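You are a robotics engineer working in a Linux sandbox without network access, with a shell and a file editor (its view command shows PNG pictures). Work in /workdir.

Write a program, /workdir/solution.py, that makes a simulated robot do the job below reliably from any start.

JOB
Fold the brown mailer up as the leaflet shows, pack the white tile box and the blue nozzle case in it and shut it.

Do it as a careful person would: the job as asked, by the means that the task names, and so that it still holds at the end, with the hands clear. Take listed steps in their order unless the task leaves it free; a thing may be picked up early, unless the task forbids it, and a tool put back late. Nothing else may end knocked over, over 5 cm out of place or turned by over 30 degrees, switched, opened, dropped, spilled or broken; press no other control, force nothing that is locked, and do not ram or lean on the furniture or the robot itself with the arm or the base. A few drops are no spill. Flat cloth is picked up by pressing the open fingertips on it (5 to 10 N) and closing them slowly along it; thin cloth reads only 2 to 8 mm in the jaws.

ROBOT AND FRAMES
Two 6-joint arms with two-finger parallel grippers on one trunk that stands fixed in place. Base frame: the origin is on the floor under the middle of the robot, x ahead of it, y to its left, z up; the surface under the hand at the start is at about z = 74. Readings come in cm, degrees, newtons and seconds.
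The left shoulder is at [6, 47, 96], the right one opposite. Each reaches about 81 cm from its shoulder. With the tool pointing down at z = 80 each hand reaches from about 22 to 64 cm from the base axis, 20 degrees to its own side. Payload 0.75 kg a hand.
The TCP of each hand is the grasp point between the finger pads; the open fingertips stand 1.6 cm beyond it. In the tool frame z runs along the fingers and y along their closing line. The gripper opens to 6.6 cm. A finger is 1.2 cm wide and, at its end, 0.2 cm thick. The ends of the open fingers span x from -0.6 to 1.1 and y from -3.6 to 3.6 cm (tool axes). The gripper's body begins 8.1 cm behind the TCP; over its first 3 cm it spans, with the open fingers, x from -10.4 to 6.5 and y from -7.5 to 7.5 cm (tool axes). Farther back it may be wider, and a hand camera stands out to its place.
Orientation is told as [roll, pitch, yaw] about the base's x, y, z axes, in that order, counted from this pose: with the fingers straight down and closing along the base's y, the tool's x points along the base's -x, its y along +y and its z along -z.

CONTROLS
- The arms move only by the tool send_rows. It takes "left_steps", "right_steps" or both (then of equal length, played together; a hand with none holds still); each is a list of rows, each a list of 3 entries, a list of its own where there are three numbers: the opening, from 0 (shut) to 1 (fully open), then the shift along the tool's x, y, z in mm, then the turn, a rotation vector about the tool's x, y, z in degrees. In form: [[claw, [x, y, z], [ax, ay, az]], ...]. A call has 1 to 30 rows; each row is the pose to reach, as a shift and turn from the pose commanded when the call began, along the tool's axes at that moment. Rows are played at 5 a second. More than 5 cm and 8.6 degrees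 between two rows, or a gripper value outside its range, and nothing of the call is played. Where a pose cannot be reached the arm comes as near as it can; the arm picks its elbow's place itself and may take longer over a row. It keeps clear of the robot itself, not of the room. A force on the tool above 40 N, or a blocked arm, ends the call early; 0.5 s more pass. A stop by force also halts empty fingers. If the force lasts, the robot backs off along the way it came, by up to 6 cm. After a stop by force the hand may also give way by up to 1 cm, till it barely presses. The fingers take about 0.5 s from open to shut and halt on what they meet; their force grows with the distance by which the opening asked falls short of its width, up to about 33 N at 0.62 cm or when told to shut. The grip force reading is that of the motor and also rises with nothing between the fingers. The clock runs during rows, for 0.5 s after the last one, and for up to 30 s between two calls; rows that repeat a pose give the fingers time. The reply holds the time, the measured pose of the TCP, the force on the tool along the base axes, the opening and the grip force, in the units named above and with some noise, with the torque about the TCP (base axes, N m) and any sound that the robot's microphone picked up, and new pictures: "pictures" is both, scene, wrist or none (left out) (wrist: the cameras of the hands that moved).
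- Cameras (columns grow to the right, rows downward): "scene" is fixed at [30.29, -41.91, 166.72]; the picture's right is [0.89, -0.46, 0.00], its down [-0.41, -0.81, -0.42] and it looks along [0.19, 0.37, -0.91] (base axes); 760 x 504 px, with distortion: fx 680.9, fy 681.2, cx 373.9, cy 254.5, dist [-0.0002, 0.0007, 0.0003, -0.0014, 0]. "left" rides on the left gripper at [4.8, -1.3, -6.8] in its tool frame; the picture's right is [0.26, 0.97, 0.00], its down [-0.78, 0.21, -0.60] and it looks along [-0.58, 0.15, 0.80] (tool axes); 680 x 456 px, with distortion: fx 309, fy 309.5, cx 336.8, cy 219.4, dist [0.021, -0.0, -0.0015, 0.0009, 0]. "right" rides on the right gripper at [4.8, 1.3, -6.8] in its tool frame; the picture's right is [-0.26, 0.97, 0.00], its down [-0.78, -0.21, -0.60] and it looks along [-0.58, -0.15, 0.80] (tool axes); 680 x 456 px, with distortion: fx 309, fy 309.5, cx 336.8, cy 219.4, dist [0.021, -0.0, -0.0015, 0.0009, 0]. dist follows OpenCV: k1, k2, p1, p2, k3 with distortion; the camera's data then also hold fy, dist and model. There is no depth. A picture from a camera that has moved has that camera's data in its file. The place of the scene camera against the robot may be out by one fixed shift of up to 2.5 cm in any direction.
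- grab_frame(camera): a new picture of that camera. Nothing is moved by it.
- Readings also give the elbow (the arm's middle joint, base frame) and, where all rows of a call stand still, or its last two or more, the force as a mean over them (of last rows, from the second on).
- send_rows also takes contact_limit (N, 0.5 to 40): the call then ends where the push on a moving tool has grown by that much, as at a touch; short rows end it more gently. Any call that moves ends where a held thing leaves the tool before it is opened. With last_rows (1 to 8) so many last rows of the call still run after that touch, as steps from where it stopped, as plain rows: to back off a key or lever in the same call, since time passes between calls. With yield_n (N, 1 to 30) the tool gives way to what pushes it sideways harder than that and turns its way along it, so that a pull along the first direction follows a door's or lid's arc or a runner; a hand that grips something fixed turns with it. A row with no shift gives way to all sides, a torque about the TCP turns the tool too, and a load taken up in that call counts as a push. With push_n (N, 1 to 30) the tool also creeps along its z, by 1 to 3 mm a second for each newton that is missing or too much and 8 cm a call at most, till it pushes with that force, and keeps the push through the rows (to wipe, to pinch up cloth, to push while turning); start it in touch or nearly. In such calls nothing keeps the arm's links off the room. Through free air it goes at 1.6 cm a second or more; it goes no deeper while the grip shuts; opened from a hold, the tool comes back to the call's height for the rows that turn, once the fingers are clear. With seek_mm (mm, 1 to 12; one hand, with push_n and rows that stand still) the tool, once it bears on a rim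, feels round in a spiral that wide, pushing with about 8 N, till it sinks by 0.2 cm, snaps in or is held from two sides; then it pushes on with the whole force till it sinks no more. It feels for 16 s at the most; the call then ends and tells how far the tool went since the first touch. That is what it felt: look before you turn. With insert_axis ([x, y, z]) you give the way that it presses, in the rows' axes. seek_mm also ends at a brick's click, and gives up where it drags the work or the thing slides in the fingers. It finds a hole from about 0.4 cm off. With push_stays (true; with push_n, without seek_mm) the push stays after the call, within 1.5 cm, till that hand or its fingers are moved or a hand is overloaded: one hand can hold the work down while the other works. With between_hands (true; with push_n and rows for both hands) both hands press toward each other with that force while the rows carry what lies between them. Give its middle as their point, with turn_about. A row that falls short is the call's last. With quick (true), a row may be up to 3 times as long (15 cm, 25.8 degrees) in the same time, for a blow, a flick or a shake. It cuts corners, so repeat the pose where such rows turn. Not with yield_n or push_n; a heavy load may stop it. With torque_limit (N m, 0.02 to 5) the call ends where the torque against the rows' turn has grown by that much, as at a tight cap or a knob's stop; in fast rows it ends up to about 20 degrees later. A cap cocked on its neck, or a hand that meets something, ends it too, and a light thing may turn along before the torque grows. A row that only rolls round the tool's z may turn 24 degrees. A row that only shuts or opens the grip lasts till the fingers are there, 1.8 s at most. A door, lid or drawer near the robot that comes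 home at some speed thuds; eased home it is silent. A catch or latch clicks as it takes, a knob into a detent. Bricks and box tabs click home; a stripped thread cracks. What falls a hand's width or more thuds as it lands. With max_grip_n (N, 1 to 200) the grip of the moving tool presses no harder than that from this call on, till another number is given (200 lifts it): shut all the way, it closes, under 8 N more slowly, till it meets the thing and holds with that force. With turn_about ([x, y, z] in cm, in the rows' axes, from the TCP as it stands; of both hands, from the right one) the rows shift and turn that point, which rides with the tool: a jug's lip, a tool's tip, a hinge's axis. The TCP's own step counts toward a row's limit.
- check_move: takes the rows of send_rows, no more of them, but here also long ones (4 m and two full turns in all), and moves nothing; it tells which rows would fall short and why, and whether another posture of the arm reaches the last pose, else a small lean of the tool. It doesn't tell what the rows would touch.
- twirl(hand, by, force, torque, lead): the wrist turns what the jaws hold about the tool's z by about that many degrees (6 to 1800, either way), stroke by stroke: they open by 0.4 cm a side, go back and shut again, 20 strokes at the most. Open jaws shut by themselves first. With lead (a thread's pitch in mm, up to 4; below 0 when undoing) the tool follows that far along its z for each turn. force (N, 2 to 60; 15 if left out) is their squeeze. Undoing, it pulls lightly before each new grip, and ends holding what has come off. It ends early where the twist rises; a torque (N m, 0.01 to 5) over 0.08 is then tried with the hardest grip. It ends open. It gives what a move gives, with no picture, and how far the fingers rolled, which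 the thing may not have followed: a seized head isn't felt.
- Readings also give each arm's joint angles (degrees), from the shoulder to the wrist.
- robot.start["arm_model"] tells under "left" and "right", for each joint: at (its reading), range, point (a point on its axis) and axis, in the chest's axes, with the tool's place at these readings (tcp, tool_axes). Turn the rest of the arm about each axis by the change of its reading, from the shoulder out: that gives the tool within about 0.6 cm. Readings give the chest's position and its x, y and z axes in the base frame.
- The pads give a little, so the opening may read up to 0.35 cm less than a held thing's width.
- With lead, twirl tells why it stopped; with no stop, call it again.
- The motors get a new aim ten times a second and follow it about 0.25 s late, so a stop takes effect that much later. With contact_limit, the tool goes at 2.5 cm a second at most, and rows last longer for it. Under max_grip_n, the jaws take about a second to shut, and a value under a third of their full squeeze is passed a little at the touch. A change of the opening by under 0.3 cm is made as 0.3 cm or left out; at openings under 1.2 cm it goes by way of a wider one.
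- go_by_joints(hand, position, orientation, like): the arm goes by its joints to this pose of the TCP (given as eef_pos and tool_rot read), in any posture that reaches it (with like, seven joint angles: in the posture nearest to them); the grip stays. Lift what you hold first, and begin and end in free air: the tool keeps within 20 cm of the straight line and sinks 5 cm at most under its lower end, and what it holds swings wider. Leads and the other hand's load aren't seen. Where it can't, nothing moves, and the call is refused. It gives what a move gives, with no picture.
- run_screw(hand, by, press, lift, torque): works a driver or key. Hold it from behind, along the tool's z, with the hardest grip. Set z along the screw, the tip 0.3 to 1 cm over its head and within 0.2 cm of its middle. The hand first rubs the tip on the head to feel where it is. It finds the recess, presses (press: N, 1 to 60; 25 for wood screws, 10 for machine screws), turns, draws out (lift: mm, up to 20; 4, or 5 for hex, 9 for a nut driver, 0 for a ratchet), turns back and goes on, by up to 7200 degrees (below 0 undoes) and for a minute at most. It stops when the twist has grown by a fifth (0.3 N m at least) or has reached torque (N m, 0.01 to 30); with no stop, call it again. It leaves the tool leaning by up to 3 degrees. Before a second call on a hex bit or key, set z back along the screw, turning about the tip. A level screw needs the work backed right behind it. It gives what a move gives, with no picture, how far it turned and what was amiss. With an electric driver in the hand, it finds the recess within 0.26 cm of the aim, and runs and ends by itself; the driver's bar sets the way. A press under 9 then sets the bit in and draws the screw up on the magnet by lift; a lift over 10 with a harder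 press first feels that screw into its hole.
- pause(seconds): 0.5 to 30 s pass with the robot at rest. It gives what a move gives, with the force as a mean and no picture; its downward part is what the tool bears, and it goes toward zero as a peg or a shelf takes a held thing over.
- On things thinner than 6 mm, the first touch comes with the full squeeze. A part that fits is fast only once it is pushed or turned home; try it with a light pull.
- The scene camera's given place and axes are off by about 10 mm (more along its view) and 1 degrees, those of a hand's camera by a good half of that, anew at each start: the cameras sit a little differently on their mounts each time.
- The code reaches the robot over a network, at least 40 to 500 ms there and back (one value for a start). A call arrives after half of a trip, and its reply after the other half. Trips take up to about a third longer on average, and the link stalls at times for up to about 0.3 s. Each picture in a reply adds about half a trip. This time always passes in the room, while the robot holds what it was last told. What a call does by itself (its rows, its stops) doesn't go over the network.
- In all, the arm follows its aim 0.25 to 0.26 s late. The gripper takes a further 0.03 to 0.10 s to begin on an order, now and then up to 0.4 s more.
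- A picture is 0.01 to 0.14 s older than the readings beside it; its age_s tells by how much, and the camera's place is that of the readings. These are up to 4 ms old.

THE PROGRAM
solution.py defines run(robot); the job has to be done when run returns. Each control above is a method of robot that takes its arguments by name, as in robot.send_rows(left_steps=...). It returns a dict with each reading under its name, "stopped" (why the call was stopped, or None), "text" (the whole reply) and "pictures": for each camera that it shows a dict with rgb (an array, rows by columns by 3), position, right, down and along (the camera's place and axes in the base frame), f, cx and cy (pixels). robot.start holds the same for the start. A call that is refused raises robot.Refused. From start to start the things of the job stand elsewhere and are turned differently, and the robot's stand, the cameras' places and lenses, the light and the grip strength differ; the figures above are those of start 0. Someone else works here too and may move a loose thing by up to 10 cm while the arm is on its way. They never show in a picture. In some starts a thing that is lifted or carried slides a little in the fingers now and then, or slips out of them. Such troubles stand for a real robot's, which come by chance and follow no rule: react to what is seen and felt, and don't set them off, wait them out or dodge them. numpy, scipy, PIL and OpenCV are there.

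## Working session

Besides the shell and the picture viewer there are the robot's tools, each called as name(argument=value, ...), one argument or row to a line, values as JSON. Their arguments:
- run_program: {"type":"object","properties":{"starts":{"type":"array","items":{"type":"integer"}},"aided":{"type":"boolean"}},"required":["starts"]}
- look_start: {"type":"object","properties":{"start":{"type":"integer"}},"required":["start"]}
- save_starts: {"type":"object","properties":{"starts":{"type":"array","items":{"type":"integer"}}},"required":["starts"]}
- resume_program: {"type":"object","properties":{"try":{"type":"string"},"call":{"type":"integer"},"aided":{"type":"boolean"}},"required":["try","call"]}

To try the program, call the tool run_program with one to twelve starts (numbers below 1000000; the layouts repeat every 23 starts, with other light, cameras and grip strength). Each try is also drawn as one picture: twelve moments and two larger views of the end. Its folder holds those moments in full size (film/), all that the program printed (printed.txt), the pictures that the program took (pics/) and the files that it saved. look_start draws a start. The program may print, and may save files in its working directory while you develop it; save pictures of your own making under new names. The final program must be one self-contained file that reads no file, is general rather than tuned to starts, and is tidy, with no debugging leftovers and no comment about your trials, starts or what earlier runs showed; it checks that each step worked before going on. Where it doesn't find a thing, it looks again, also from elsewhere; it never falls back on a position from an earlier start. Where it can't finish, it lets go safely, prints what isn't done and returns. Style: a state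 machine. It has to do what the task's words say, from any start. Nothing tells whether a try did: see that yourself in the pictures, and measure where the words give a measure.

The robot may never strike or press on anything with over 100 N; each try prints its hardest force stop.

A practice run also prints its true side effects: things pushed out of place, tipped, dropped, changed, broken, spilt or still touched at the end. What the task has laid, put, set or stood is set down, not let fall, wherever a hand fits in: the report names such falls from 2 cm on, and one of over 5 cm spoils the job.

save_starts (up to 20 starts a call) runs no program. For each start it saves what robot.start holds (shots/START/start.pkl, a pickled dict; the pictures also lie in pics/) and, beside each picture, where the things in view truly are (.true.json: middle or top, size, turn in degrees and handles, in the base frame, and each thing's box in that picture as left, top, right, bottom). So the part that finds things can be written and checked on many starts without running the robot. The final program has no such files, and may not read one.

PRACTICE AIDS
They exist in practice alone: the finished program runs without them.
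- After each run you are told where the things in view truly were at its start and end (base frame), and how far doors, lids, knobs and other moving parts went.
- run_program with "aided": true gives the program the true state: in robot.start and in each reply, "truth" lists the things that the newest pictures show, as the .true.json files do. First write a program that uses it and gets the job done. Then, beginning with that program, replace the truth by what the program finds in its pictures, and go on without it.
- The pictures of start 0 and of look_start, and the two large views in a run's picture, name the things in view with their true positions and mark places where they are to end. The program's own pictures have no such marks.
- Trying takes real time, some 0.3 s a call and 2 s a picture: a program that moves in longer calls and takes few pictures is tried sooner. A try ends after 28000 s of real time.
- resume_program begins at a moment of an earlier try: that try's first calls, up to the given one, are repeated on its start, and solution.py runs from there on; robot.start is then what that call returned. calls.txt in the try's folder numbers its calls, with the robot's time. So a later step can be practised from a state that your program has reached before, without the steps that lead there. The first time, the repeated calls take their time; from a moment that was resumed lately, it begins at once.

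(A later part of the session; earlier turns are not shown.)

run_program(
  starts=[26,27,28,31,33,34,36,37,38,42,44,45],
  aided=true,
)

```text
start 26: the program ran to its end; ended at 755 s after 463 calls; force stops 0; side effects: none; picture: runs/061_start26/film.png
truly, at the start (base frame, cm): brown mailer middle [27.4, -4.7, 74.1], turned -101.0 degrees; white tile box middle [35.5, 32.3, 74.8], turned -103.0 degrees; brown mailer inside top [27.8, -4.8, 74.3], turned -101.0 degrees; blue nozzle case middle [32.9, -29.4, 74.9], turned -93.0 degrees; brown mailer right lid wing middle [40.5, -16.9, 74.1], turned to 0.0 degrees (shut 90.0, open 0.0); brown mailer right back ear middle [32.8, -16.0, 74.1], turned to 0.0 degrees (shut 90.0, open 0.0); brown mailer right wall top middle [24.5, -19.2, 74.1], turned to -0.0 degrees (shut 90.0, open 0.0); brown mailer right outer wall middle [25.2, -15.9, 74.1], turned to -0.0 degrees (shut 90.0, open 0.0); brown mailer right inner wall middle [23.9, -22.5, 74.1], turned to -0.0 degrees (shut 90.0, open 0.0); brown mailer left outer wall middle [29.6, 6.5, 74.1], turned to -0.0 degrees (shut 90.0, open 0.0); brown mailer left wall top middle [30.2, 9.8, 74.1], turned to -0.0 degrees (shut 90.0, open 0.0); brown mailer left front ear middle [21.9, 6.6, 74.1], turned to -0.0 degrees (shut 90.0, open 0.0); brown mailer left inner wall middle [30.8, 13.0, 74.1], turned to -0.0 degrees (shut 90.0, open 0.0); brown mailer lid middle [42.3, -7.7, 74.1], turned to -0.0 degrees (shut 90.0, open 0.0); brown mailer back wall middle [34.9, -6.2, 74.1], turned to -0.0 degrees (shut 90.0, open 0.0); brown mailer left back ear middle [36.7, 3.6, 74.1], turned to 0.0 degrees (shut 90.0, open 0.0)
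truly, at the end (base frame, cm): brown mailer middle [36.1, 0.8, 74.1], turned -92.0 degrees; brown mailer left wall top middle [36.3, 8.8, 80.2], turned to 94.7 degrees (shut 90.0, open 0.0); brown mailer right wall top middle [35.8, -7.2, 80.3], turned to 90.1 degrees (shut 90.0, open 0.0); brown mailer left outer wall middle [36.3, 9.2, 77.2], turned to 89.6 degrees (shut 90.0, open 0.0); brown mailer left lid wing middle [36.5, 8.0, 77.8], turned to 90.1 degrees (shut 90.0, open 0.0); brown mailer left inner wall middle [36.3, 8.4, 77.2], turned to 84.6 degrees (shut 90.0, open 0.0); brown mailer right outer wall middle [35.8, -7.5, 77.2], turned to 89.5 degrees (shut 90.0, open 0.0); brown mailer right lid wing middle [36.0, -6.4, 77.8], turned to 90.1 degrees (shut 90.0, open 0.0); brown mailer right inner wall middle [35.8, -6.8, 77.3], turned to 89.2 degrees (shut 90.0, open 0.0); brown mailer lid middle [36.1, 0.8, 80.0], turned to 91.5 degrees (shut 90.0, open 0.0); brown mailer front wall middle [31.4, 0.9, 77.2], turned to 89.2 degrees (shut 90.0, open 0.0); brown mailer tuck flap middle [31.7, 0.9, 77.1], turned to 88.1 degrees (shut 90.0, open 0.0); brown mailer back wall middle [40.7, 0.7, 77.2], turned to 91.3 degrees (shut 90.0, open 0.0)
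truly, parts that move: brown mailer right lid wing turns from 90 (shut) to 0 (open) degrees: 0 at the start, -0.5 to 172 on the way, 90.1 at the end; brown mailer right back ear turns from 90 (shut) to 0 (open) degrees: 0 at the start, -18.5 to 172 on the way, 89.4 at the end; brown mailer right wall top turns from 90 (shut) to 0 (open) degrees: -0 at the start, -0 to 98.4 on the way, 90.1 at the end; brown mailer right outer wall turns from 90 (shut) to 0 (open) degrees: -0 at the start, -0 to 90.4 on the way, 89.5 at the end; brown mailer right inner wall turns from 90 (shut) to 0 (open) degrees: -0 at the start, -0 to 112 on the way, 89.2 at the end; brown mailer left outer wall turns from 90 (shut) to 0 (open) degrees: -0 at the start, -0 to 90.5 on the way, 89.6 at the end; brown mailer left wall top turns from 90 (shut) to 0 (open) degrees: -0 at the start, -0.1 to 98 on the way, 94.7 at the end; brown mailer left front ear turns from 90 (shut) to 0 (open) degrees: -0 at the start, -0 to 172 on the way, 89.4 at the end

start 27: the program ran to its end; ended at 768 s after 471 calls; force stops 0; side effects: none; picture: runs/061_start27/film.png
truly, at the start (base frame, cm): brown mailer middle [38.1, -17.0, 74.1], turned -98.0 degrees; white tile box middle [50.1, 10.6, 74.8], turned -98.0 degrees; brown mailer inside top [38.5, -17.1, 74.3], turned -98.0 degrees; blue nozzle case middle [51.2, -37.6, 74.9], turned -77.0 degrees; brown mailer right wall top middle [35.9, -31.6, 74.1], turned to -0.0 degrees (shut 90.0, open 0.0); brown mailer left inner wall middle [40.8, 0.9, 74.1], turned to -0.0 degrees (shut 90.0, open 0.0); brown mailer right inner wall middle [35.5, -34.9, 74.1], turned to -0.0 degrees (shut 90.0, open 0.0); brown mailer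 left wall top middle [40.3, -2.4, 74.1], turned to -0.0 degrees (shut 90.0, open 0.0); brown mailer right outer wall middle [36.4, -28.3, 74.1], turned to -0.0 degrees (shut 90.0, open 0.0); brown mailer left front ear middle [32.2, -6.0, 74.1], turned to -0.0 degrees (shut 90.0, open 0.0); brown mailer left outer wall middle [39.8, -5.7, 74.1], turned to -0.0 degrees (shut 90.0, open 0.0); brown mailer right front ear middle [29.2, -25.8, 74.1], turned to -0.0 degrees (shut 90.0, open 0.0); brown mailer right back ear middle [44.1, -28.0, 74.1], turned to 0.0 degrees (shut 90.0, open 0.0); brown mailer left back ear middle [47.1, -8.2, 74.1], turned to 0.0 degrees (shut 90.0, open 0.0); brown mailer front wall middle [30.6, -15.9, 74.1], turned to 0.0 degrees (shut 90.0, open 0.0); brown mailer right lid wing middle [51.8, -28.6, 74.1], turned to 0.0 degrees (shut 90.0, open 0.0)
truly, at the end (base frame, cm): brown mailer right wall top middle [36.5, -7.9, 80.2], turned to 94.1 degrees (shut 90.0, open 0.0); brown mailer left wall top middle [37.3, 8.1, 80.3], turned to 86.2 degrees (shut 90.0, open 0.0); brown mailer right outer wall middle [36.5, -8.2, 77.2], turned to 89.6 degrees (shut 90.0, open 0.0); brown mailer left outer wall middle [37.4, 8.4, 77.2], turned to 89.6 degrees (shut 90.0, open 0.0); brown mailer right lid wing middle [36.7, -7.1, 77.8], turned to 89.4 degrees (shut 90.0, open 0.0); brown mailer right inner wall middle [36.5, -7.5, 77.2], turned to 85.2 degrees (shut 90.0, open 0.0); brown mailer left inner wall middle [37.3, 7.7, 77.3], turned to 93.1 degrees (shut 90.0, open 0.0); brown mailer left lid wing middle [37.5, 7.2, 77.8], turned to 92.3 degrees (shut 90.0, open 0.0); brown mailer lid middle [36.9, 0.1, 80.0], turned to 91.5 degrees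 (shut 90.0, open 0.0); brown mailer front wall middle [32.2, 0.4, 77.2], turned to 89.2 degrees (shut 90.0, open 0.0); brown mailer tuck flap middle [32.5, 0.3, 77.1], turned to 88.1 degrees (shut 90.0, open 0.0); brown mailer back wall middle [41.5, -0.1, 77.2], turned to 91.3 degrees (shut 90.0, open 0.0)
truly, parts that move: brown mailer right wall top turns from 90 (shut) to 0 (open) degrees: -0 at the start, -0 to 99.6 on the way, 94.1 at the end; brown mailer left inner wall turns from 90 (shut) to 0 (open) degrees: -0 at the start, -0 to 118.8 on the way, 93.1 at the end; brown mailer right inner wall turns from 90 (shut) to 0 (open) degrees: -0 at the start, -0 to 117.6 on the way, 85.2 at the end; brown mailer left wall top turns from 90 (shut) to 0 (open) degrees: -0 at the start, -0 to 98.1 on the way, 86.2 at the end; brown mailer right outer wall turns from 90 (shut) to 0 (open) degrees: -0 at the start, -0 to 90.4 on the way, 89.6 at the end; brown mailer left front ear turns from 90 (shut) to 0 (open) degrees: -0 at the start, -0 to 172 on the way, 89.4 at the end; brown mailer left outer wall turns from 90 (shut) to 0 (open) degrees: -0 at the start, -0 to 90.5 on the way, 89.6 at the end; brown mailer right front ear turns from 90 (shut) to 0 (open) degrees: -0 at the start, -0 to 172 on the way, 89.4 at the end

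start 28: the program ran to its end; ended at 742 s after 439 calls; force stops 0; side effects: none; picture: runs/061_start28/film.png
truly, at the start (base frame, cm): brown mailer middle [30.3, 24.0, 74.1], turned -93.0 degrees; white tile box middle [49.8, 41.1, 74.8], turned -112.0 degrees; brown mailer inside top [30.7, 24.0, 74.3], turned -93.0 degrees; blue nozzle case middle [42.5, -11.7, 74.9], turned -131.0 degrees; brown mailer right inner wall middle [29.3, 5.9, 74.1], turned to -0.0 degrees (shut 90.0, open 0.0); brown mailer right wall top middle [29.5, 9.2, 74.1], turned to -0.0 degrees (shut 90.0, open 0.0); brown mailer right outer wall middle [29.7, 12.6, 74.1], turned to -0.0 degrees (shut 90.0, open 0.0); brown mailer right front ear middle [22.2, 14.4, 74.1], turned to -0.0 degrees (shut 90.0, open 0.0); brown mailer right back ear middle [37.3, 13.5, 74.1], turned to 0.0 degrees (shut 90.0, open 0.0); brown mailer right lid wing middle [44.9, 13.7, 74.1], turned to 0.0 degrees (shut 90.0, open 0.0); brown mailer front wall middle [22.7, 24.4, 74.1], turned to 0.0 degrees (shut 90.0, open 0.0); brown mailer back wall middle [38.0, 23.5, 74.1], turned to -0.0 degrees (shut 90.0, open 0.0); brown mailer lid middle [45.6, 23.1, 74.1], turned to -0.0 degrees (shut 90.0, open 0.0); brown mailer left wall top middle [31.2, 38.7, 74.1], turned to -0.0 degrees (shut 90.0, open 0.0); brown mailer left inner wall middle [31.4, 42.0, 74.1], turned to -0.0 degrees (shut 90.0, open 0.0); brown mailer left outer wall middle [31.0, 35.4, 74.1], turned to -0.0 degrees (shut 90.0, open 0.0)
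truly, at the end (base frame, cm): brown mailer middle [36.5, -0.9, 74.1], turned -91.0 degrees; brown mailer right wall top middle [36.4, -8.9, 80.3], turned to 85.7 degrees (shut 90.0, open 0.0); brown mailer left wall top middle [36.6, 7.1, 80.3], turned to 84.6 degrees (shut 90.0, open 0.0); brown mailer right outer wall middle [36.3, -9.3, 77.2], turned to 89.6 degrees (shut 90.0, open 0.0); brown mailer right inner wall middle [36.4, -8.6, 77.3], turned to 93.6 degrees (shut 90.0, open 0.0); brown mailer right lid wing middle [36.6, -8.1, 77.8], turned to 90.3 degrees (shut 90.0, open 0.0); brown mailer left outer wall middle [36.6, 7.4, 77.2], turned to 89.6 degrees (shut 90.0, open 0.0); brown mailer left inner wall middle [36.6, 6.7, 77.3], turned to 94.7 degrees (shut 90.0, open 0.0); brown mailer left lid wing middle [36.8, 6.3, 77.8], turned to 90.0 degrees (shut 90.0, open 0.0); brown mailer lid middle [36.5, -0.9, 80.0], turned to 91.5 degrees (shut 90.0, open 0.0); brown mailer front wall middle [31.8, -0.9, 77.2], turned to 89.2 degrees (shut 90.0, open 0.0); brown mailer tuck flap middle [32.1, -0.9, 77.1], turned to 88.1 degrees (shut 90.0, open 0.0); brown mailer back wall middle [41.1, -1.0, 77.2], turned to 91.3 degrees (shut 90.0, open 0.0)
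truly, parts that move: brown mailer right inner wall turns from 90 (shut) to 0 (open) degrees: -0 at the start, -0 to 114.7 on the way, 93.6 at the end; brown mailer right wall top turns from 90 (shut) to 0 (open) degrees: -0 at the start, -0 to 98.9 on the way, 85.7 at the end; brown mailer right outer wall turns from 90 (shut) to 0 (open) degrees: -0 at the start, -0 to 90.4 on the way, 89.6 at the end; brown mailer right front ear turns from 90 (shut) to 0 (open) degrees: -0 at the start, -0 to 172 on the way, 89.4 at the end; brown mailer right back ear turns from 90 (shut) to 0 (open) degrees: 0 at the start, -19.8 to 172 on the way, 89.4 at the end; brown mailer right lid wing turns from 90 (shut) to 0 (open) degrees: 0 at the start, -0.4 to 172 on the way, 90.3 at the end; brown mailer front wall turns from 90 (shut) to 0 (open) degrees: 0 at the start, 0 to 131.6 on the way, 89.2 at the end; brown mailer back wall turns from 90 (shut) to 0 (open) degrees: -0 at the start, -0.1 to 144.3 on the way, 91.3 at the end

start 31: the program ran to its end; ended at 815 s after 484 calls; force stops 1, the hardest at 40 N; side effects: none; picture: runs/061_start31/film.png
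truly, at the start (base frame, cm): brown mailer middle [28.1, -3.3, 74.1], turned -73.0 degrees; white tile box middle [47.5, 22.8, 74.8], turned -72.0 degrees; brown mailer inside top [28.5, -3.2, 74.3], turned -73.0 degrees; blue nozzle case middle [39.6, -25.8, 74.9], turned -125.0 degrees; brown mailer left lid wing middle [39.9, 10.1, 74.1], turned to 0.0 degrees (shut 90.0, open 0.0); brown mailer left back ear middle [32.4, 8.4, 74.1], turned to 0.0 degrees (shut 90.0, open 0.0); brown mailer lid middle [42.7, 1.1, 74.1], turned to -0.0 degrees (shut 90.0, open 0.0); brown mailer tuck flap middle [49.5, 3.2, 74.1], turned to -0.0 degrees (shut 90.0, open 0.0); brown mailer back wall middle [35.5, -1.1, 74.1], turned to -0.0 degrees (shut 90.0, open 0.0); brown mailer left wall top middle [23.8, 10.8, 74.1], turned to -0.0 degrees (shut 90.0, open 0.0); brown mailer left outer wall middle [24.8, 7.6, 74.1], turned to -0.0 degrees (shut 90.0, open 0.0); brown mailer left inner wall middle [22.8, 14.0, 74.1], turned to -0.0 degrees (shut 90.0, open 0.0); brown mailer right inner wall middle [33.3, -20.6, 74.1], turned to -0.0 degrees (shut 90.0, open 0.0); brown mailer right wall top middle [32.4, -17.5, 74.1], turned to -0.0 degrees (shut 90.0, open 0.0); brown mailer right outer wall middle [31.4, -14.3, 74.1], turned to -0.0 degrees (shut 90.0, open 0.0); brown mailer right back ear middle [38.2, -10.7, 74.1], turned to 0.0 degrees (shut 90.0, open 0.0)
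truly, at the end (base frame, cm): brown mailer middle [35.9, 0.3, 74.1], turned -95.0 degrees; brown mailer left wall top middle [36.6, 8.3, 80.3], turned to 88.7 degrees (shut 90.0, open 0.0); brown mailer right wall top middle [35.3, -7.7, 80.3], turned to 89.5 degrees (shut 90.0, open 0.0); brown mailer left outer wall middle [36.6, 8.6, 77.2], turned to 89.5 degrees (shut 90.0, open 0.0); brown mailer right outer wall middle [35.2, -8.1, 77.2], turned to 89.5 degrees (shut 90.0, open 0.0); brown mailer left inner wall middle [36.6, 7.9, 77.3], turned to 90.7 degrees (shut 90.0, open 0.0); brown mailer left lid wing middle [36.7, 7.4, 77.8], turned to 91.1 degrees (shut 90.0, open 0.0); brown mailer right lid wing middle [35.5, -7.0, 77.8], turned to 89.0 degrees (shut 90.0, open 0.0); brown mailer right inner wall middle [35.3, -7.3, 77.3], turned to 89.9 degrees (shut 90.0, open 0.0); brown mailer lid middle [36.0, 0.3, 80.0], turned to 91.5 degrees (shut 90.0, open 0.0); brown mailer front wall middle [31.3, 0.7, 77.2], turned to 89.2 degrees (shut 90.0, open 0.0); brown mailer tuck flap middle [31.6, 0.6, 77.1], turned to 88.1 degrees (shut 90.0, open 0.0); brown mailer back wall middle [40.5, -0.1, 77.2], turned to 91.3 degrees (shut 90.0, open 0.0)
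truly, parts that move: brown mailer left lid wing turns from 90 (shut) to 0 (open) degrees: 0 at the start, 0 to 172 on the way, 91.1 at the end; brown mailer left back ear turns from 90 (shut) to 0 (open) degrees: 0 at the start, -19.6 to 125.2 on the way, 89.4 at the end; brown mailer lid turns from 90 (shut) to 0 (open) degrees: -0 at the start, -90.8 to 91.5 on the way, 91.5 at the end; brown mailer tuck flap turns from 90 (shut) to 0 (open) degrees: -0 at the start, -0.4 to 117 on the way, 88.1 at the end; brown mailer back wall turns from 90 (shut) to 0 (open) degrees: -0 at the start, -0.6 to 144.3 on the way, 91.3 at the end; brown mailer left wall top turns from 90 (shut) to 0 (open) degrees: -0 at the start, -0 to 99 on the way, 88.7 at the end; brown mailer left outer wall turns from 90 (shut) to 0 (open) degrees: -0 at the start, -0 to 90.5 on the way, 89.5 at the end; brown mailer left inner wall turns from 90 (shut) to 0 (open) degrees: -0 at the start, -0 to 117.5 on the way, 90.7 at the end

start 33: the program ran to its end; ended at 747 s after 473 calls; force stops 0; side effects: none; picture: runs/061_start33/film.png
truly, at the start (base frame, cm): brown mailer middle [31.0, -5.9, 74.1], turned -107.0 degrees; white tile box middle [26.8, 22.7, 74.8], turned -43.0 degrees; brown mailer inside top [31.4, -6.0, 74.3], turned -107.0 degrees; blue nozzle case middle [32.5, -38.1, 74.9], turned -129.0 degrees; brown mailer right lid wing middle [42.9, -19.3, 74.1], turned to 0.0 degrees (shut 90.0, open 0.0); brown mailer right back ear middle [35.4, -17.7, 74.1], turned to 0.0 degrees (shut 90.0, open 0.0); brown mailer right inner wall middle [25.9, -23.2, 74.1], turned to -0.0 degrees (shut 90.0, open 0.0); brown mailer right wall top middle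 [26.8, -20.1, 74.1], turned to -0.0 degrees (shut 90.0, open 0.0); brown mailer right outer wall middle [27.8, -16.8, 74.1], turned to -0.0 degrees (shut 90.0, open 0.0); brown mailer lid middle [45.6, -10.3, 74.1], turned to -0.0 degrees (shut 90.0, open 0.0); brown mailer left front ear middle [26.6, 5.8, 74.1], turned to -0.0 degrees (shut 90.0, open 0.0); brown mailer left outer wall middle [34.3, 5.0, 74.1], turned to -0.0 degrees (shut 90.0, open 0.0); brown mailer back wall middle [38.4, -8.1, 74.1], turned to -0.0 degrees (shut 90.0, open 0.0); brown mailer tuck flap middle [52.5, -12.3, 74.1], turned to -0.0 degrees (shut 90.0, open 0.0); brown mailer front wall middle [23.7, -3.7, 74.1], turned to 0.0 degrees (shut 90.0, open 0.0); brown mailer left wall top middle [35.2, 8.3, 74.1], turned to -0.0 degrees (shut 90.0, open 0.0)
truly, at the end (base frame, cm): brown mailer right wall top middle [36.1, -8.3, 80.2], turned to 94.7 degrees (shut 90.0, open 0.0); brown mailer left wall top middle [36.7, 7.7, 80.3], turned to 85.2 degrees (shut 90.0, open 0.0); brown mailer right outer wall middle [36.0, -8.6, 77.2], turned to 89.6 degrees (shut 90.0, open 0.0); brown mailer right lid wing middle [36.3, -7.5, 77.8], turned to 89.5 degrees (shut 90.0, open 0.0); brown mailer right inner wall middle [36.1, -7.9, 77.2], turned to 84.6 degrees (shut 90.0, open 0.0); brown mailer left outer wall middle [36.7, 8.1, 77.2], turned to 89.6 degrees (shut 90.0, open 0.0); brown mailer left inner wall middle [36.7, 7.3, 77.3], turned to 94.1 degrees (shut 90.0, open 0.0); brown mailer left lid wing middle [36.8, 6.9, 77.8], turned to 91.1 degrees (shut 90.0, open 0.0); brown mailer lid middle [36.4, -0.3, 80.0], turned to 91.5 degrees (shut 90.0, open 0.0); brown mailer front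 wall middle [31.7, -0.1, 77.2], turned to 89.2 degrees (shut 90.0, open 0.0); brown mailer tuck flap middle [32.0, -0.1, 77.1], turned to 88.1 degrees (shut 90.0, open 0.0); brown mailer back wall middle [40.9, -0.5, 77.2], turned to 91.3 degrees (shut 90.0, open 0.0)
truly, parts that move: brown mailer right lid wing turns from 90 (shut) to 0 (open) degrees: 0 at the start, -0.5 to 172 on the way, 89.5 at the end; brown mailer right back ear turns from 90 (shut) to 0 (open) degrees: 0 at the start, -26.4 to 172 on the way, 89.4 at the end; brown mailer right inner wall turns from 90 (shut) to 0 (open) degrees: -0 at the start, -0 to 110.9 on the way, 84.6 at the end; brown mailer right wall top turns from 90 (shut) to 0 (open) degrees: -0 at the start, -0 to 99.1 on the way, 94.7 at the end; brown mailer right outer wall turns from 90 (shut) to 0 (open) degrees: -0 at the start, -0 to 90.4 on the way, 89.6 at the end; brown mailer lid turns from 90 (shut) to 0 (open) degrees: -0 at the start, -93.9 to 91.5 on the way, 91.5 at the end; brown mailer left front ear turns from 90 (shut) to 0 (open) degrees: -0 at the start, -0.2 to 172 on the way, 89.4 at the end; brown mailer left outer wall turns from 90 (shut) to 0 (open) degrees: -0 at the start, -0 to 90.5 on the way, 89.6 at the end

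start 34: the program ran to its end; ended at 795 s after 467 calls; force stops 0; side effects: none; picture: runs/061_start34/film.png
truly, at the start (base frame, cm): brown mailer middle [32.0, 5.1, 74.1], turned -94.0 degrees; white tile box middle [40.5, 28.8, 74.8], turned -66.0 degrees; brown mailer inside top [32.4, 5.0, 74.3], turned -94.0 degrees; blue nozzle case middle [42.2, -24.0, 74.9], turned -121.0 degrees; brown mailer left wall top middle [33.0, 19.8, 74.1], turned to -0.0 degrees (shut 90.0, open 0.0); brown mailer left inner wall middle [33.2, 23.1, 74.1], turned to -0.0 degrees (shut 90.0, open 0.0); brown mailer left outer wall middle [32.8, 16.4, 74.1], turned to -0.0 degrees (shut 90.0, open 0.0); brown mailer left back ear middle [40.2, 14.6, 74.1], turned to 0.0 degrees (shut 90.0, open 0.0); brown mailer left front ear middle [25.1, 15.6, 74.1], turned to -0.0 degrees (shut 90.0, open 0.0); brown mailer left lid wing middle [47.8, 13.4, 74.1], turned to 0.0 degrees (shut 90.0, open 0.0); brown mailer back wall middle [39.7, 4.6, 74.1], turned to -0.0 degrees (shut 90.0, open 0.0); brown mailer right inner wall middle [30.8, -13.0, 74.1], turned to -0.0 degrees (shut 90.0, open 0.0); brown mailer right wall top middle [31.0, -9.7, 74.1], turned to -0.0 degrees (shut 90.0, open 0.0); brown mailer right outer wall middle [31.2, -6.3, 74.1], turned to -0.0 degrees (shut 90.0, open 0.0); brown mailer front wall middle [24.4, 5.6, 74.1], turned to 0.0 degrees (shut 90.0, open 0.0); brown mailer right back ear middle [38.9, -5.4, 74.1], turned to 0.0 degrees (shut 90.0, open 0.0)
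truly, at the end (base frame, cm): brown mailer middle [37.0, -0.8, 74.1], turned -95.0 degrees; brown mailer right wall top middle [36.2, -8.8, 80.3], turned to 86.7 degrees (shut 90.0, open 0.0); brown mailer left wall top middle [37.7, 7.2, 80.3], turned to 87.5 degrees (shut 90.0, open 0.0); brown mailer right outer wall middle [36.2, -9.1, 77.2], turned to 89.6 degrees (shut 90.0, open 0.0); brown mailer right inner wall middle [36.2, -8.4, 77.3], turned to 92.6 degrees (shut 90.0, open 0.0); brown mailer right lid wing middle [36.5, -8.0, 77.8], turned to 91.6 degrees (shut 90.0, open 0.0); brown mailer left outer wall middle [37.8, 7.5, 77.2], turned to 89.5 degrees (shut 90.0, open 0.0); brown mailer left inner wall middle [37.7, 6.8, 77.3], turned to 91.8 degrees (shut 90.0, open 0.0); brown mailer left lid wing middle [37.8, 6.3, 77.8], turned to 90.2 degrees (shut 90.0, open 0.0); brown mailer lid middle [37.0, -0.8, 80.0], turned to 91.5 degrees (shut 90.0, open 0.0); brown mailer front wall middle [32.3, -0.4, 77.2], turned to 89.2 degrees (shut 90.0, open 0.0); brown mailer tuck flap middle [32.6, -0.4, 77.1], turned to 88.1 degrees (shut 90.0, open 0.0); brown mailer back wall middle [41.5, -1.3, 77.2], turned to 91.3 degrees (shut 90.0, open 0.0)
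truly, parts that move: brown mailer left wall top turns from 90 (shut) to 0 (open) degrees: -0 at the start, -0 to 99.1 on the way, 87.5 at the end; brown mailer left inner wall turns from 90 (shut) to 0 (open) degrees: -0 at the start, -0 to 116.5 on the way, 91.8 at the end; brown mailer left outer wall turns from 90 (shut) to 0 (open) degrees: -0 at the start, -0 to 90.5 on the way, 89.5 at the end; brown mailer left back ear turns from 90 (shut) to 0 (open) degrees: 0 at the start, -19.9 to 121 on the way, 89.4 at the end; brown mailer left front ear turns from 90 (shut) to 0 (open) degrees: -0 at the start, -0 to 172 on the way, 89.4 at the end; brown mailer left lid wing turns from 90 (shut) to 0 (open) degrees: 0 at the start, -3.7 to 172 on the way, 90.2 at the end; brown mailer back wall turns from 90 (shut) to 0 (open) degrees: -0 at the start, -0.5 to 144.4 on the way, 91.3 at the end; brown mailer right inner wall turns from 90 (shut) to 0 (open) degrees: -0 at the start, -0 to 116.3 on the way, 92.6 at the end

start 36: the program ran to its end; ended at 777 s after 497 calls; force stops 0; side effects: none; picture: runs/061_start36/film.png
truly, at the start (base frame, cm): brown mailer middle [35.6, -4.4, 74.1], turned -115.0 degrees; white tile box middle [42.1, 24.3, 74.8], turned -64.0 degrees; brown mailer inside top [36.0, -4.5, 74.3], turned -115.0 degrees; blue nozzle case middle [51.3, -26.1, 74.9], turned -97.0 degrees; brown mailer right lid wing middle [45.3, -19.3, 74.1], turned to 0.0 degrees (shut 90.0, open 0.0); brown mailer right back ear middle [38.2, -16.6, 74.1], turned to 0.0 degrees (shut 90.0, open 0.0); brown mailer left front ear middle [33.1, 7.9, 74.1], turned to -0.0 degrees (shut 90.0, open 0.0); brown mailer left wall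 top middle [42.0, 9.0, 74.1], turned to -0.0 degrees (shut 90.0, open 0.0); brown mailer left outer wall middle [40.5, 6.0, 74.1], turned to -0.0 degrees (shut 90.0, open 0.0); brown mailer left inner wall middle [43.4, 12.0, 74.1], turned to -0.0 degrees (shut 90.0, open 0.0); brown mailer right wall top middle [29.3, -17.7, 74.1], turned to -0.0 degrees (shut 90.0, open 0.0); brown mailer right outer wall middle [30.8, -14.7, 74.1], turned to -0.0 degrees (shut 90.0, open 0.0); brown mailer right inner wall middle [27.9, -20.7, 74.1], turned to -0.0 degrees (shut 90.0, open 0.0); brown mailer lid middle [49.4, -10.9, 74.1], turned to -0.0 degrees (shut 90.0, open 0.0); brown mailer back wall middle [42.6, -7.7, 74.1], turned to -0.0 degrees (shut 90.0, open 0.0); brown mailer front wall middle [28.7, -1.1, 74.1], turned to 0.0 degrees (shut 90.0, open 0.0)
truly, at the end (base frame, cm): brown mailer middle [37.1, 0.6, 74.1], turned -91.0 degrees; brown mailer left wall top middle [37.2, 8.6, 80.2], turned to 94.0 degrees (shut 90.0, open 0.0); brown mailer right wall top middle [36.9, -7.4, 80.3], turned to 88.7 degrees (shut 90.0, open 0.0); brown mailer left outer wall middle [37.2, 8.9, 77.2], turned to 89.6 degrees (shut 90.0, open 0.0); brown mailer left lid wing middle [37.4, 7.7, 77.8], turned to 90.6 degrees (shut 90.0, open 0.0); brown mailer left inner wall middle [37.2, 8.2, 77.2], turned to 85.3 degrees (shut 90.0, open 0.0); brown mailer right outer wall middle [36.9, -7.8, 77.2], turned to 89.5 degrees (shut 90.0, open 0.0); brown mailer right inner wall middle [36.9, -7.1, 77.3], turned to 90.6 degrees (shut 90.0, open 0.0); brown mailer right lid wing middle [37.1, -6.6, 77.8], turned to 90.0 degrees (shut 90.0, open 0.0); brown mailer lid middle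 [37.1, 0.6, 80.0], turned to 91.5 degrees (shut 90.0, open 0.0); brown mailer front wall middle [32.4, 0.7, 77.2], turned to 89.2 degrees (shut 90.0, open 0.0); brown mailer tuck flap middle [32.7, 0.7, 77.1], turned to 88.1 degrees (shut 90.0, open 0.0); brown mailer back wall middle [41.7, 0.5, 77.2], turned to 91.3 degrees (shut 90.0, open 0.0)
truly, parts that move: brown mailer right lid wing turns from 90 (shut) to 0 (open) degrees: 0 at the start, -1.3 to 172 on the way, 90 at the end; brown mailer right back ear turns from 90 (shut) to 0 (open) degrees: 0 at the start, -26.8 to 172 on the way, 89.4 at the end; brown mailer left front ear turns from 90 (shut) to 0 (open) degrees: -0 at the start, -0.4 to 172 on the way, 89.4 at the end; brown mailer left wall top turns from 90 (shut) to 0 (open) degrees: -0 at the start, -0.1 to 98.8 on the way, 94 at the end; brown mailer left outer wall turns from 90 (shut) to 0 (open) degrees: -0 at the start, -0 to 90.5 on the way, 89.6 at the end; brown mailer left inner wall turns from 90 (shut) to 0 (open) degrees: -0 at the start, -0 to 116.3 on the way, 85.3 at the end; brown mailer right wall top turns from 90 (shut) to 0 (open) degrees: -0 at the start, -0.1 to 99.4 on the way, 88.7 at the end; brown mailer right outer wall turns from 90 (shut) to 0 (open) degrees: -0 at the start, -0 to 90.4 on the way, 89.5 at the end

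start 37: the program ran to its end; ended at 844 s after 539 calls; force stops 0; side effects: none; picture: runs/061_start37/film.png
truly, at the start (base frame, cm): brown mailer middle [29.6, 4.8, 74.1], turned -65.0 degrees; white tile box middle [32.7, 32.1, 74.8], turned -81.0 degrees; brown mailer inside top [30.0, 5.0, 74.3], turned -65.0 degrees; blue nozzle case middle [43.1, -23.8, 74.9], turned -113.0 degrees; brown mailer right front ear middle [27.0, -7.5, 74.1], turned to -0.0 degrees (shut 90.0, open 0.0); brown mailer left outer wall middle [24.8, 15.1, 74.1], turned to -0.0 degrees (shut 90.0, open 0.0); brown mailer right outer wall middle [34.4, -5.5, 74.1], turned to -0.0 degrees (shut 90.0, open 0.0); brown mailer left wall top middle [23.4, 18.2, 74.1], turned to -0.0 degrees (shut 90.0, open 0.0); brown mailer right wall top middle [35.9, -8.6, 74.1], turned to -0.0 degrees (shut 90.0, open 0.0); brown mailer left back ear middle [32.2, 17.0, 74.1], turned to 0.0 degrees (shut 90.0, open 0.0); brown mailer left front ear middle [18.5, 10.7, 74.1], turned to -0.0 degrees (shut 90.0, open 0.0); brown mailer left inner wall middle [22.0, 21.2, 74.1], turned to -0.0 degrees (shut 90.0, open 0.0); brown mailer front wall middle [22.7, 1.5, 74.1], turned to 0.0 degrees (shut 90.0, open 0.0); brown mailer right inner wall middle [37.3, -11.6, 74.1], turned to -0.0 degrees (shut 90.0, open 0.0); brown mailer back wall middle [36.6, 8.1, 74.1], turned to -0.0 degrees (shut 90.0, open 0.0); brown mailer right back ear middle [40.7, -1.1, 74.1], turned to 0.0 degrees (shut 90.0, open 0.0)
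truly, at the end (base frame, cm): brown mailer middle [36.9, 0.2, 74.1], turned -93.0 degrees; brown mailer left wall top middle [37.3, 8.2, 80.3], turned to 84.1 degrees (shut 90.0, open 0.0); brown mailer right wall top middle [36.5, -7.8, 80.2], turned to 94.2 degrees (shut 90.0, open 0.0); brown mailer left outer wall middle [37.3, 8.6, 77.2], turned to 89.6 degrees (shut 90.0, open 0.0); brown mailer right outer wall middle [36.5, -8.1, 77.2], turned to 89.6 degrees (shut 90.0, open 0.0); brown mailer left inner wall middle [37.3, 7.9, 77.4], turned to 95.2 degrees (shut 90.0, open 0.0); brown mailer left lid wing middle [37.4, 7.4, 77.8], turned to 90.5 degrees (shut 90.0, open 0.0); brown mailer right lid wing middle [36.7, -7.0, 77.8], turned to 89.5 degrees (shut 90.0, open 0.0); brown mailer right inner wall middle [36.5, -7.4, 77.2], turned to 85.1 degrees (shut 90.0, open 0.0); brown mailer lid middle [36.9, 0.2, 80.0], turned to 91.5 degrees (shut 90.0, open 0.0); brown mailer front wall middle [32.2, 0.5, 77.2], turned to 89.2 degrees (shut 90.0, open 0.0); brown mailer tuck flap middle [32.5, 0.4, 77.1], turned to 88.1 degrees (shut 90.0, open 0.0); brown mailer back wall middle [41.5, 0.0, 77.2], turned to 91.3 degrees (shut 90.0, open 0.0)
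truly, parts that move: brown mailer right front ear turns from 90 (shut) to 0 (open) degrees: -0 at the start, -0 to 172 on the way, 89.4 at the end; brown mailer left outer wall turns from 90 (shut) to 0 (open) degrees: -0 at the start, -0 to 90.5 on the way, 89.6 at the end; brown mailer right outer wall turns from 90 (shut) to 0 (open) degrees: -0 at the start, -0 to 90.4 on the way, 89.6 at the end; brown mailer left wall top turns from 90 (shut) to 0 (open) degrees: -0 at the start, -0 to 99.3 on the way, 84.1 at the end; brown mailer right wall top turns from 90 (shut) to 0 (open) degrees: -0 at the start, -0.1 to 98.9 on the way, 94.2 at the end; brown mailer left back ear turns from 90 (shut) to 0 (open) degrees: 0 at the start, -22.2 to 124.1 on the way, 89.4 at the end; brown mailer left front ear turns from 90 (shut) to 0 (open) degrees: -0 at the start, -0 to 172 on the way, 89.4 at the end; brown mailer left inner wall turns from 90 (shut) to 0 (open) degrees: -0 at the start, -0 to 116.5 on the way, 95.2 at the end

start 38: the program ran to its end; ended at 843 s after 489 calls; force stops 0; side effects: none; picture: runs/061_start38/film.png
truly, at the start (base frame, cm): brown mailer middle [30.4, -5.7, 74.1], turned -150.0 degrees; white tile box middle [59.2, 9.2, 74.8], turned -109.0 degrees; blue nozzle case middle [31.2, -30.0, 74.9], turned -109.0 degrees; brown mailer left front ear middle [35.3, 5.8, 74.1], turned to -0.0 degrees (shut 90.0, open 0.0); brown mailer left outer wall middle [40.3, 0.0, 74.1], turned to -0.0 degrees (shut 90.0, open 0.0); brown mailer front wall middle [26.6, 0.9, 74.1], turned to 0.0 degrees (shut 90.0, open 0.0); brown mailer left wall top middle [43.2, 1.7, 74.1], turned to -0.0 degrees (shut 90.0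, open 0.0); brown mailer left inner wall middle [46.1, 3.3, 74.1], turned to -0.0 degrees (shut 90.0, open 0.0); brown mailer lid middle [38.0, -18.9, 74.1], turned to -0.0 degrees (shut 90.0, open 0.0); brown mailer right lid wing middle [29.8, -23.6, 74.1], turned to 0.0 degrees (shut 90.0, open 0.0); brown mailer tuck flap middle [41.6, -25.1, 74.1], turned to -0.0 degrees (shut 90.0, open 0.0); brown mailer left back ear middle [42.8, -7.3, 74.1], turned to 0.0 degrees (shut 90.0, open 0.0); brown mailer back wall middle [34.3, -12.4, 74.1], turned to -0.0 degrees (shut 90.0, open 0.0); brown mailer right back ear middle [25.5, -17.2, 74.1], turned to 0.0 degrees (shut 90.0, open 0.0); brown mailer left lid wing middle [46.1, -14.2, 74.1], turned to 0.0 degrees (shut 90.0, open 0.0); brown mailer right front ear middle [18.0, -4.1, 74.1], turned to -0.0 degrees (shut 90.0, open 0.0)
truly, at the end (base frame, cm): brown mailer middle [36.4, -2.4, 74.1], turned -91.0 degrees; brown mailer right wall top middle [36.3, -10.4, 80.3], turned to 84.7 degrees (shut 90.0, open 0.0); brown mailer right outer wall middle [36.3, -10.7, 77.2], turned to 89.6 degrees (shut 90.0, open 0.0); brown mailer right inner wall middle [36.3, -10.0, 77.3], turned to 94.6 degrees (shut 90.0, open 0.0); brown mailer right lid wing middle [36.5, -9.5, 77.8], turned to 91.0 degrees (shut 90.0, open 0.0); brown mailer left wall top middle [36.6, 5.7, 80.2], turned to 94.7 degrees (shut 90.0, open 0.0); brown mailer left outer wall middle [36.6, 6.0, 77.2], turned to 89.6 degrees (shut 90.0, open 0.0); brown mailer left inner wall middle [36.6, 5.3, 77.2], turned to 84.6 degrees (shut 90.0, open 0.0); brown mailer left lid wing middle [36.8, 4.8, 77.8], turned to 91.1 degrees (shut 90.0, open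 0.0); brown mailer lid middle [36.5, -2.4, 80.0], turned to 91.5 degrees (shut 90.0, open 0.0); brown mailer front wall middle [31.8, -2.3, 77.2], turned to 89.2 degrees (shut 90.0, open 0.0); brown mailer tuck flap middle [32.1, -2.3, 77.1], turned to 88.1 degrees (shut 90.0, open 0.0); brown mailer back wall middle [41.0, -2.4, 77.2], turned to 91.3 degrees (shut 90.0, open 0.0); leaflet middle [66.5, -33.0, 87.3], turned -129.0 degrees
truly, parts that move: brown mailer left front ear turns from 90 (shut) to 0 (open) degrees: -0 at the start, -0 to 172 on the way, 89.4 at the end; brown mailer left outer wall turns from 90 (shut) to 0 (open) degrees: -0 at the start, -0 to 90.5 on the way, 89.6 at the end; brown mailer front wall turns from 90 (shut) to 0 (open) degrees: 0 at the start, 0 to 132.4 on the way, 89.2 at the end; brown mailer left wall top turns from 90 (shut) to 0 (open) degrees: -0 at the start, -0.5 to 99.2 on the way, 94.7 at the end; brown mailer left inner wall turns from 90 (shut) to 0 (open) degrees: -0 at the start, -0 to 105.1 on the way, 84.6 at the end; brown mailer lid turns from 90 (shut) to 0 (open) degrees: -0 at the start, -91.6 to 91.5 on the way, 91.5 at the end; brown mailer right lid wing turns from 90 (shut) to 0 (open) degrees: 0 at the start, -0.9 to 172 on the way, 91 at the end; brown mailer tuck flap turns from 90 (shut) to 0 (open) degrees: -0 at the start, -0 to 118.3 on the way, 88.1 at the end

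start 42: the program ran to its end; ended at 769 s after 485 calls; force stops 1, the hardest at 40 N; side effects: none; picture: runs/061_start42/film.png
truly, at the start (base frame, cm): brown mailer middle [32.6, -13.8, 74.1], turned -78.0 degrees; white tile box middle [37.3, 13.6, 74.8], turned -71.0 degrees; brown mailer inside top [33.0, -13.7, 74.3], turned -78.0 degrees; blue nozzle case middle [41.7, -43.8, 74.9], turned -69.0 degrees; brown mailer left back ear middle [38.0, -2.5, 74.1], turned to 0.0 degrees (shut 90.0, open 0.0); brown mailer left wall top middle [29.7, 0.7, 74.1], turned to -0.0 degrees (shut 90.0, open 0.0); brown mailer left inner wall middle [29.0, 3.9, 74.1], turned to -0.0 degrees (shut 90.0, open 0.0); brown mailer left outer wall middle [30.3, -2.6, 74.1], turned to -0.0 degrees (shut 90.0, open 0.0); brown mailer right inner wall middle [36.2, -31.5, 74.1], turned to -0.0 degrees (shut 90.0, open 0.0); brown mailer left lid wing middle [45.6, -1.5, 74.1], turned to 0.0 degrees (shut 90.0, open 0.0); brown mailer right wall top middle [35.6, -28.3, 74.1], turned to -0.0 degrees (shut 90.0, open 0.0); brown mailer left front ear middle [23.2, -5.5, 74.1], turned to -0.0 degrees (shut 90.0, open 0.0); brown mailer back wall middle [40.2, -12.2, 74.1], turned to -0.0 degrees (shut 90.0, open 0.0); brown mailer right outer wall middle [34.9, -24.9, 74.1], turned to -0.0 degrees (shut 90.0, open 0.0); brown mailer lid middle [47.6, -10.7, 74.1], turned to -0.0 degrees (shut 90.0, open 0.0); brown mailer right back ear middle [42.0, -22.1, 74.1], turned to 0.0 degrees (shut 90.0, open 0.0)
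truly, at the end (base frame, cm): brown mailer middle [36.2, -0.7, 74.1], turned -96.0 degrees; brown mailer right wall top middle [35.3, -8.6, 80.2], turned to 91.8 degrees (shut 90.0, open 0.0); brown mailer left wall top middle [37.0, 7.3, 80.3], turned to 87.9 degrees (shut 90.0, open 0.0); brown mailer right outer wall middle [35.3, -9.0, 77.2], turned to 89.5 degrees (shut 90.0, open 0.0); brown mailer right lid wing middle [35.6, -7.9, 77.8], turned to 89.2 degrees (shut 90.0, open 0.0); brown mailer right inner wall middle [35.4, -8.2, 77.3], turned to 87.5 degrees (shut 90.0, open 0.0); brown mailer left outer wall middle [37.0, 7.7, 77.2], turned to 89.5 degrees (shut 90.0, open 0.0); brown mailer left inner wall middle [36.9, 6.9, 77.3], turned to 91.4 degrees (shut 90.0, open 0.0); brown mailer left lid wing middle [37.1, 6.4, 77.8], turned to 91.8 degrees (shut 90.0, open 0.0); brown mailer lid middle [36.2, -0.7, 80.0], turned to 91.5 degrees (shut 90.0, open 0.0); brown mailer front wall middle [31.5, -0.2, 77.2], turned to 89.3 degrees (shut 90.0, open 0.0); brown mailer tuck flap middle [31.8, -0.2, 77.1], turned to 88.1 degrees (shut 90.0, open 0.0); brown mailer back wall middle [40.7, -1.1, 77.2], turned to 91.2 degrees (shut 90.0, open 0.0)
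truly, parts that move: brown mailer left back ear turns from 90 (shut) to 0 (open) degrees: 0 at the start, -25.9 to 125.8 on the way, 89.4 at the end; brown mailer left wall top turns from 90 (shut) to 0 (open) degrees: -0 at the start, -0 to 99.9 on the way, 87.9 at the end; brown mailer left inner wall turns from 90 (shut) to 0 (open) degrees: -0 at the start, -0 to 114.7 on the way, 91.4 at the end; brown mailer left outer wall turns from 90 (shut) to 0 (open) degrees: -0 at the start, -0 to 90.5 on the way, 89.5 at the end; brown mailer right inner wall turns from 90 (shut) to 0 (open) degrees: -0 at the start, -0 to 118.2 on the way, 87.5 at the end; brown mailer left lid wing turns from 90 (shut) to 0 (open) degrees: 0 at the start, -1.1 to 172 on the way, 91.8 at the end; brown mailer right wall top turns from 90 (shut) to 0 (open) degrees: -0 at the start, -0 to 99.5 on the way, 91.8 at the end; brown mailer left front ear turns from 90 (shut) to 0 (open) degrees: -0 at the start, -0 to 172 on the way, 89.4 at the end

start 44: the program ran to its end; ended at 906 s after 484 calls; force stops 0; side effects: none; picture: runs/061_start44/film.png
truly, at the start (base frame, cm): brown mailer middle [38.8, -25.5, 74.1], turned -75.0 degrees; white tile box middle [54.4, 12.9, 74.8], turned -83.0 degrees; brown mailer inside top [39.2, -25.4, 74.3], turned -75.0 degrees; blue nozzle case middle [50.3, -38.6, 74.9], turned -85.0 degrees; brown mailer right wall top middle [42.6, -39.8, 74.1], turned to -0.0 degrees (shut 90.0, open 0.0); brown mailer right inner wall middle [43.4, -43.0, 74.1], turned to -0.0 degrees (shut 90.0, open 0.0); brown mailer right outer wall middle [41.7, -36.6, 74.1], turned to -0.0 degrees (shut 90.0, open 0.0); brown mailer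 right front ear middle [34.1, -37.1, 74.1], turned to -0.0 degrees (shut 90.0, open 0.0); brown mailer left inner wall middle [34.2, -8.0, 74.1], turned to -0.0 degrees (shut 90.0, open 0.0); brown mailer right back ear middle [48.7, -33.3, 74.1], turned to 0.0 degrees (shut 90.0, open 0.0); brown mailer left wall top middle [35.1, -11.2, 74.1], turned to -0.0 degrees (shut 90.0, open 0.0); brown mailer left outer wall middle [35.9, -14.5, 74.1], turned to -0.0 degrees (shut 90.0, open 0.0); brown mailer front wall middle [31.4, -27.5, 74.1], turned to 0.0 degrees (shut 90.0, open 0.0); brown mailer left back ear middle [43.6, -13.9, 74.1], turned to 0.0 degrees (shut 90.0, open 0.0); brown mailer right lid wing middle [55.9, -30.8, 74.1], turned to 0.0 degrees (shut 90.0, open 0.0); brown mailer back wall middle [46.3, -23.6, 74.1], turned to -0.0 degrees (shut 90.0, open 0.0)
truly, at the end (base frame, cm): brown mailer middle [36.2, -0.3, 74.1], turned -96.0 degrees; brown mailer right wall top middle [35.4, -8.3, 80.3], turned to 86.9 degrees (shut 90.0, open 0.0); brown mailer left wall top middle [37.1, 7.6, 80.2], turned to 93.6 degrees (shut 90.0, open 0.0); brown mailer right outer wall middle [35.3, -8.6, 77.2], turned to 89.5 degrees (shut 90.0, open 0.0); brown mailer right inner wall middle [35.4, -7.9, 77.3], turned to 92.4 degrees (shut 90.0, open 0.0); brown mailer right lid wing middle [35.6, -7.5, 77.8], turned to 90.8 degrees (shut 90.0, open 0.0); brown mailer left outer wall middle [37.1, 8.0, 77.2], turned to 89.6 degrees (shut 90.0, open 0.0); brown mailer left lid wing middle [37.2, 6.8, 77.8], turned to 90.6 degrees (shut 90.0, open 0.0); brown mailer left inner wall middle [37.0, 7.3, 77.2], turned to 85.8 degrees (shut 90.0, open 0.0); brown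 mailer lid middle [36.3, -0.3, 80.0], turned to 91.5 degrees (shut 90.0, open 0.0); brown mailer front wall middle [31.6, 0.2, 77.2], turned to 89.2 degrees (shut 90.0, open 0.0); brown mailer tuck flap middle [31.9, 0.1, 77.1], turned to 88.1 degrees (shut 90.0, open 0.0); brown mailer back wall middle [40.8, -0.8, 77.2], turned to 91.2 degrees (shut 90.0, open 0.0)
truly, parts that move: brown mailer right wall top turns from 90 (shut) to 0 (open) degrees: -0 at the start, -0.1 to 98.8 on the way, 86.9 at the end; brown mailer right inner wall turns from 90 (shut) to 0 (open) degrees: -0 at the start, -0 to 117.6 on the way, 92.4 at the end; brown mailer right outer wall turns from 90 (shut) to 0 (open) degrees: -0 at the start, -0 to 90.5 on the way, 89.5 at the end; brown mailer right front ear turns from 90 (shut) to 0 (open) degrees: -0 at the start, -0 to 172 on the way, 89.4 at the end; brown mailer left inner wall turns from 90 (shut) to 0 (open) degrees: -0 at the start, -0.1 to 118 on the way, 85.8 at the end; brown mailer right back ear turns from 90 (shut) to 0 (open) degrees: 0 at the start, -22.1 to 172 on the way, 89.4 at the end; brown mailer left wall top turns from 90 (shut) to 0 (open) degrees: -0 at the start, -0.1 to 99.8 on the way, 93.6 at the end; brown mailer left outer wall turns from 90 (shut) to 0 (open) degrees: -0 at the start, -0 to 90.5 on the way, 89.6 at the end

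start 45: the program ran to its end; ended at 753 s after 468 calls; force stops 0; side effects: none; picture: runs/061_start45/film.png
truly, at the start (base frame, cm): brown mailer middle [39.5, -22.4, 74.1], turned -90.0 degrees; white tile box middle [45.7, 8.4, 74.8], turned -95.0 degrees; brown mailer inside top [39.9, -22.3, 74.3], turned -90.0 degrees; blue nozzle case middle [51.8, -39.1, 74.9], turned -89.0 degrees; brown mailer right front ear middle [32.0, -32.4, 74.1], turned to -0.0 degrees (shut 90.0, open 0.0); brown mailer left inner wall middle [39.3, -4.3, 74.1], turned to -0.0 degrees (shut 90.0, open 0.0); brown mailer right outer wall middle [39.5, -33.8, 74.1], turned to -0.0 degrees (shut 90.0, open 0.0); brown mailer left front ear middle [31.8, -12.4, 74.1], turned to -0.0 degrees (shut 90.0, open 0.0); brown mailer right wall top middle [39.6, -37.1, 74.1], turned to -0.0 degrees (shut 90.0, open 0.0); brown mailer left wall top middle [39.3, -7.6, 74.1], turned to -0.0 degrees (shut 90.0, open 0.0); brown mailer front wall middle [31.8, -22.4, 74.1], turned to 0.0 degrees (shut 90.0, open 0.0); brown mailer right inner wall middle [39.6, -40.4, 74.1], turned to -0.0 degrees (shut 90.0, open 0.0); brown mailer left outer wall middle [39.4, -11.0, 74.1], turned to -0.0 degrees (shut 90.0, open 0.0); brown mailer right back ear middle [47.1, -32.3, 74.1], turned to 0.0 degrees (shut 90.0, open 0.0); brown mailer back wall middle [47.2, -22.3, 74.1], turned to -0.0 degrees (shut 90.0, open 0.0); brown mailer left back ear middle [46.9, -12.3, 74.1], turned to 0.0 degrees (shut 90.0, open 0.0)
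truly, at the end (base frame, cm): brown mailer left wall top middle [36.6, 8.4, 80.3], turned to 90.1 degrees (shut 90.0, open 0.0); brown mailer right wall top middle [35.8, -7.6, 80.2], turned to 94.4 degrees (shut 90.0, open 0.0); brown mailer left outer wall middle [36.6, 8.7, 77.2], turned to 89.5 degrees (shut 90.0, open 0.0); brown mailer right outer wall middle [35.8, -7.9, 77.2], turned to 89.6 degrees (shut 90.0, open 0.0); brown mailer left lid wing middle [36.7, 7.6, 77.8], turned to 90.6 degrees (shut 90.0, open 0.0); brown mailer left inner wall middle [36.6, 8.0, 77.3], turned to 89.3 degrees (shut 90.0, open 0.0); brown mailer right lid wing middle [36.0, -6.8, 77.8], turned to 89.0 degrees (shut 90.0, open 0.0); brown mailer right inner wall middle [35.8, -7.2, 77.2], turned to 85.0 degrees (shut 90.0, open 0.0); brown mailer lid middle [36.2, 0.4, 80.0], turned to 91.5 degrees (shut 90.0, open 0.0); brown mailer front wall middle [31.5, 0.6, 77.2], turned to 89.2 degrees (shut 90.0, open 0.0); brown mailer tuck flap middle [31.8, 0.6, 77.1], turned to 88.1 degrees (shut 90.0, open 0.0); brown mailer back wall middle [40.8, 0.2, 77.2], turned to 91.3 degrees (shut 90.0, open 0.0)
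truly, parts that move: brown mailer right front ear turns from 90 (shut) to 0 (open) degrees: -0 at the start, -0 to 172 on the way, 89.4 at the end; brown mailer left inner wall turns from 90 (shut) to 0 (open) degrees: -0 at the start, -0 to 112.9 on the way, 89.3 at the end; brown mailer right outer wall turns from 90 (shut) to 0 (open) degrees: -0 at the start, -0 to 90.4 on the way, 89.6 at the end; brown mailer left front ear turns from 90 (shut) to 0 (open) degrees: -0 at the start, -0 to 172 on the way, 89.4 at the end; brown mailer right wall top turns from 90 (shut) to 0 (open) degrees: -0 at the start, -0.1 to 98.6 on the way, 94.4 at the end; brown mailer left wall top turns from 90 (shut) to 0 (open) degrees: -0 at the start, -0 to 99 on the way, 90.1 at the end; brown mailer front wall turns from 90 (shut) to 0 (open) degrees: 0 at the start, 0 to 133.3 on the way, 89.2 at the end; brown mailer right inner wall turns from 90 (shut) to 0 (open) degrees: -0 at the start, -0 to 118.5 on the way, 85 at the end
```

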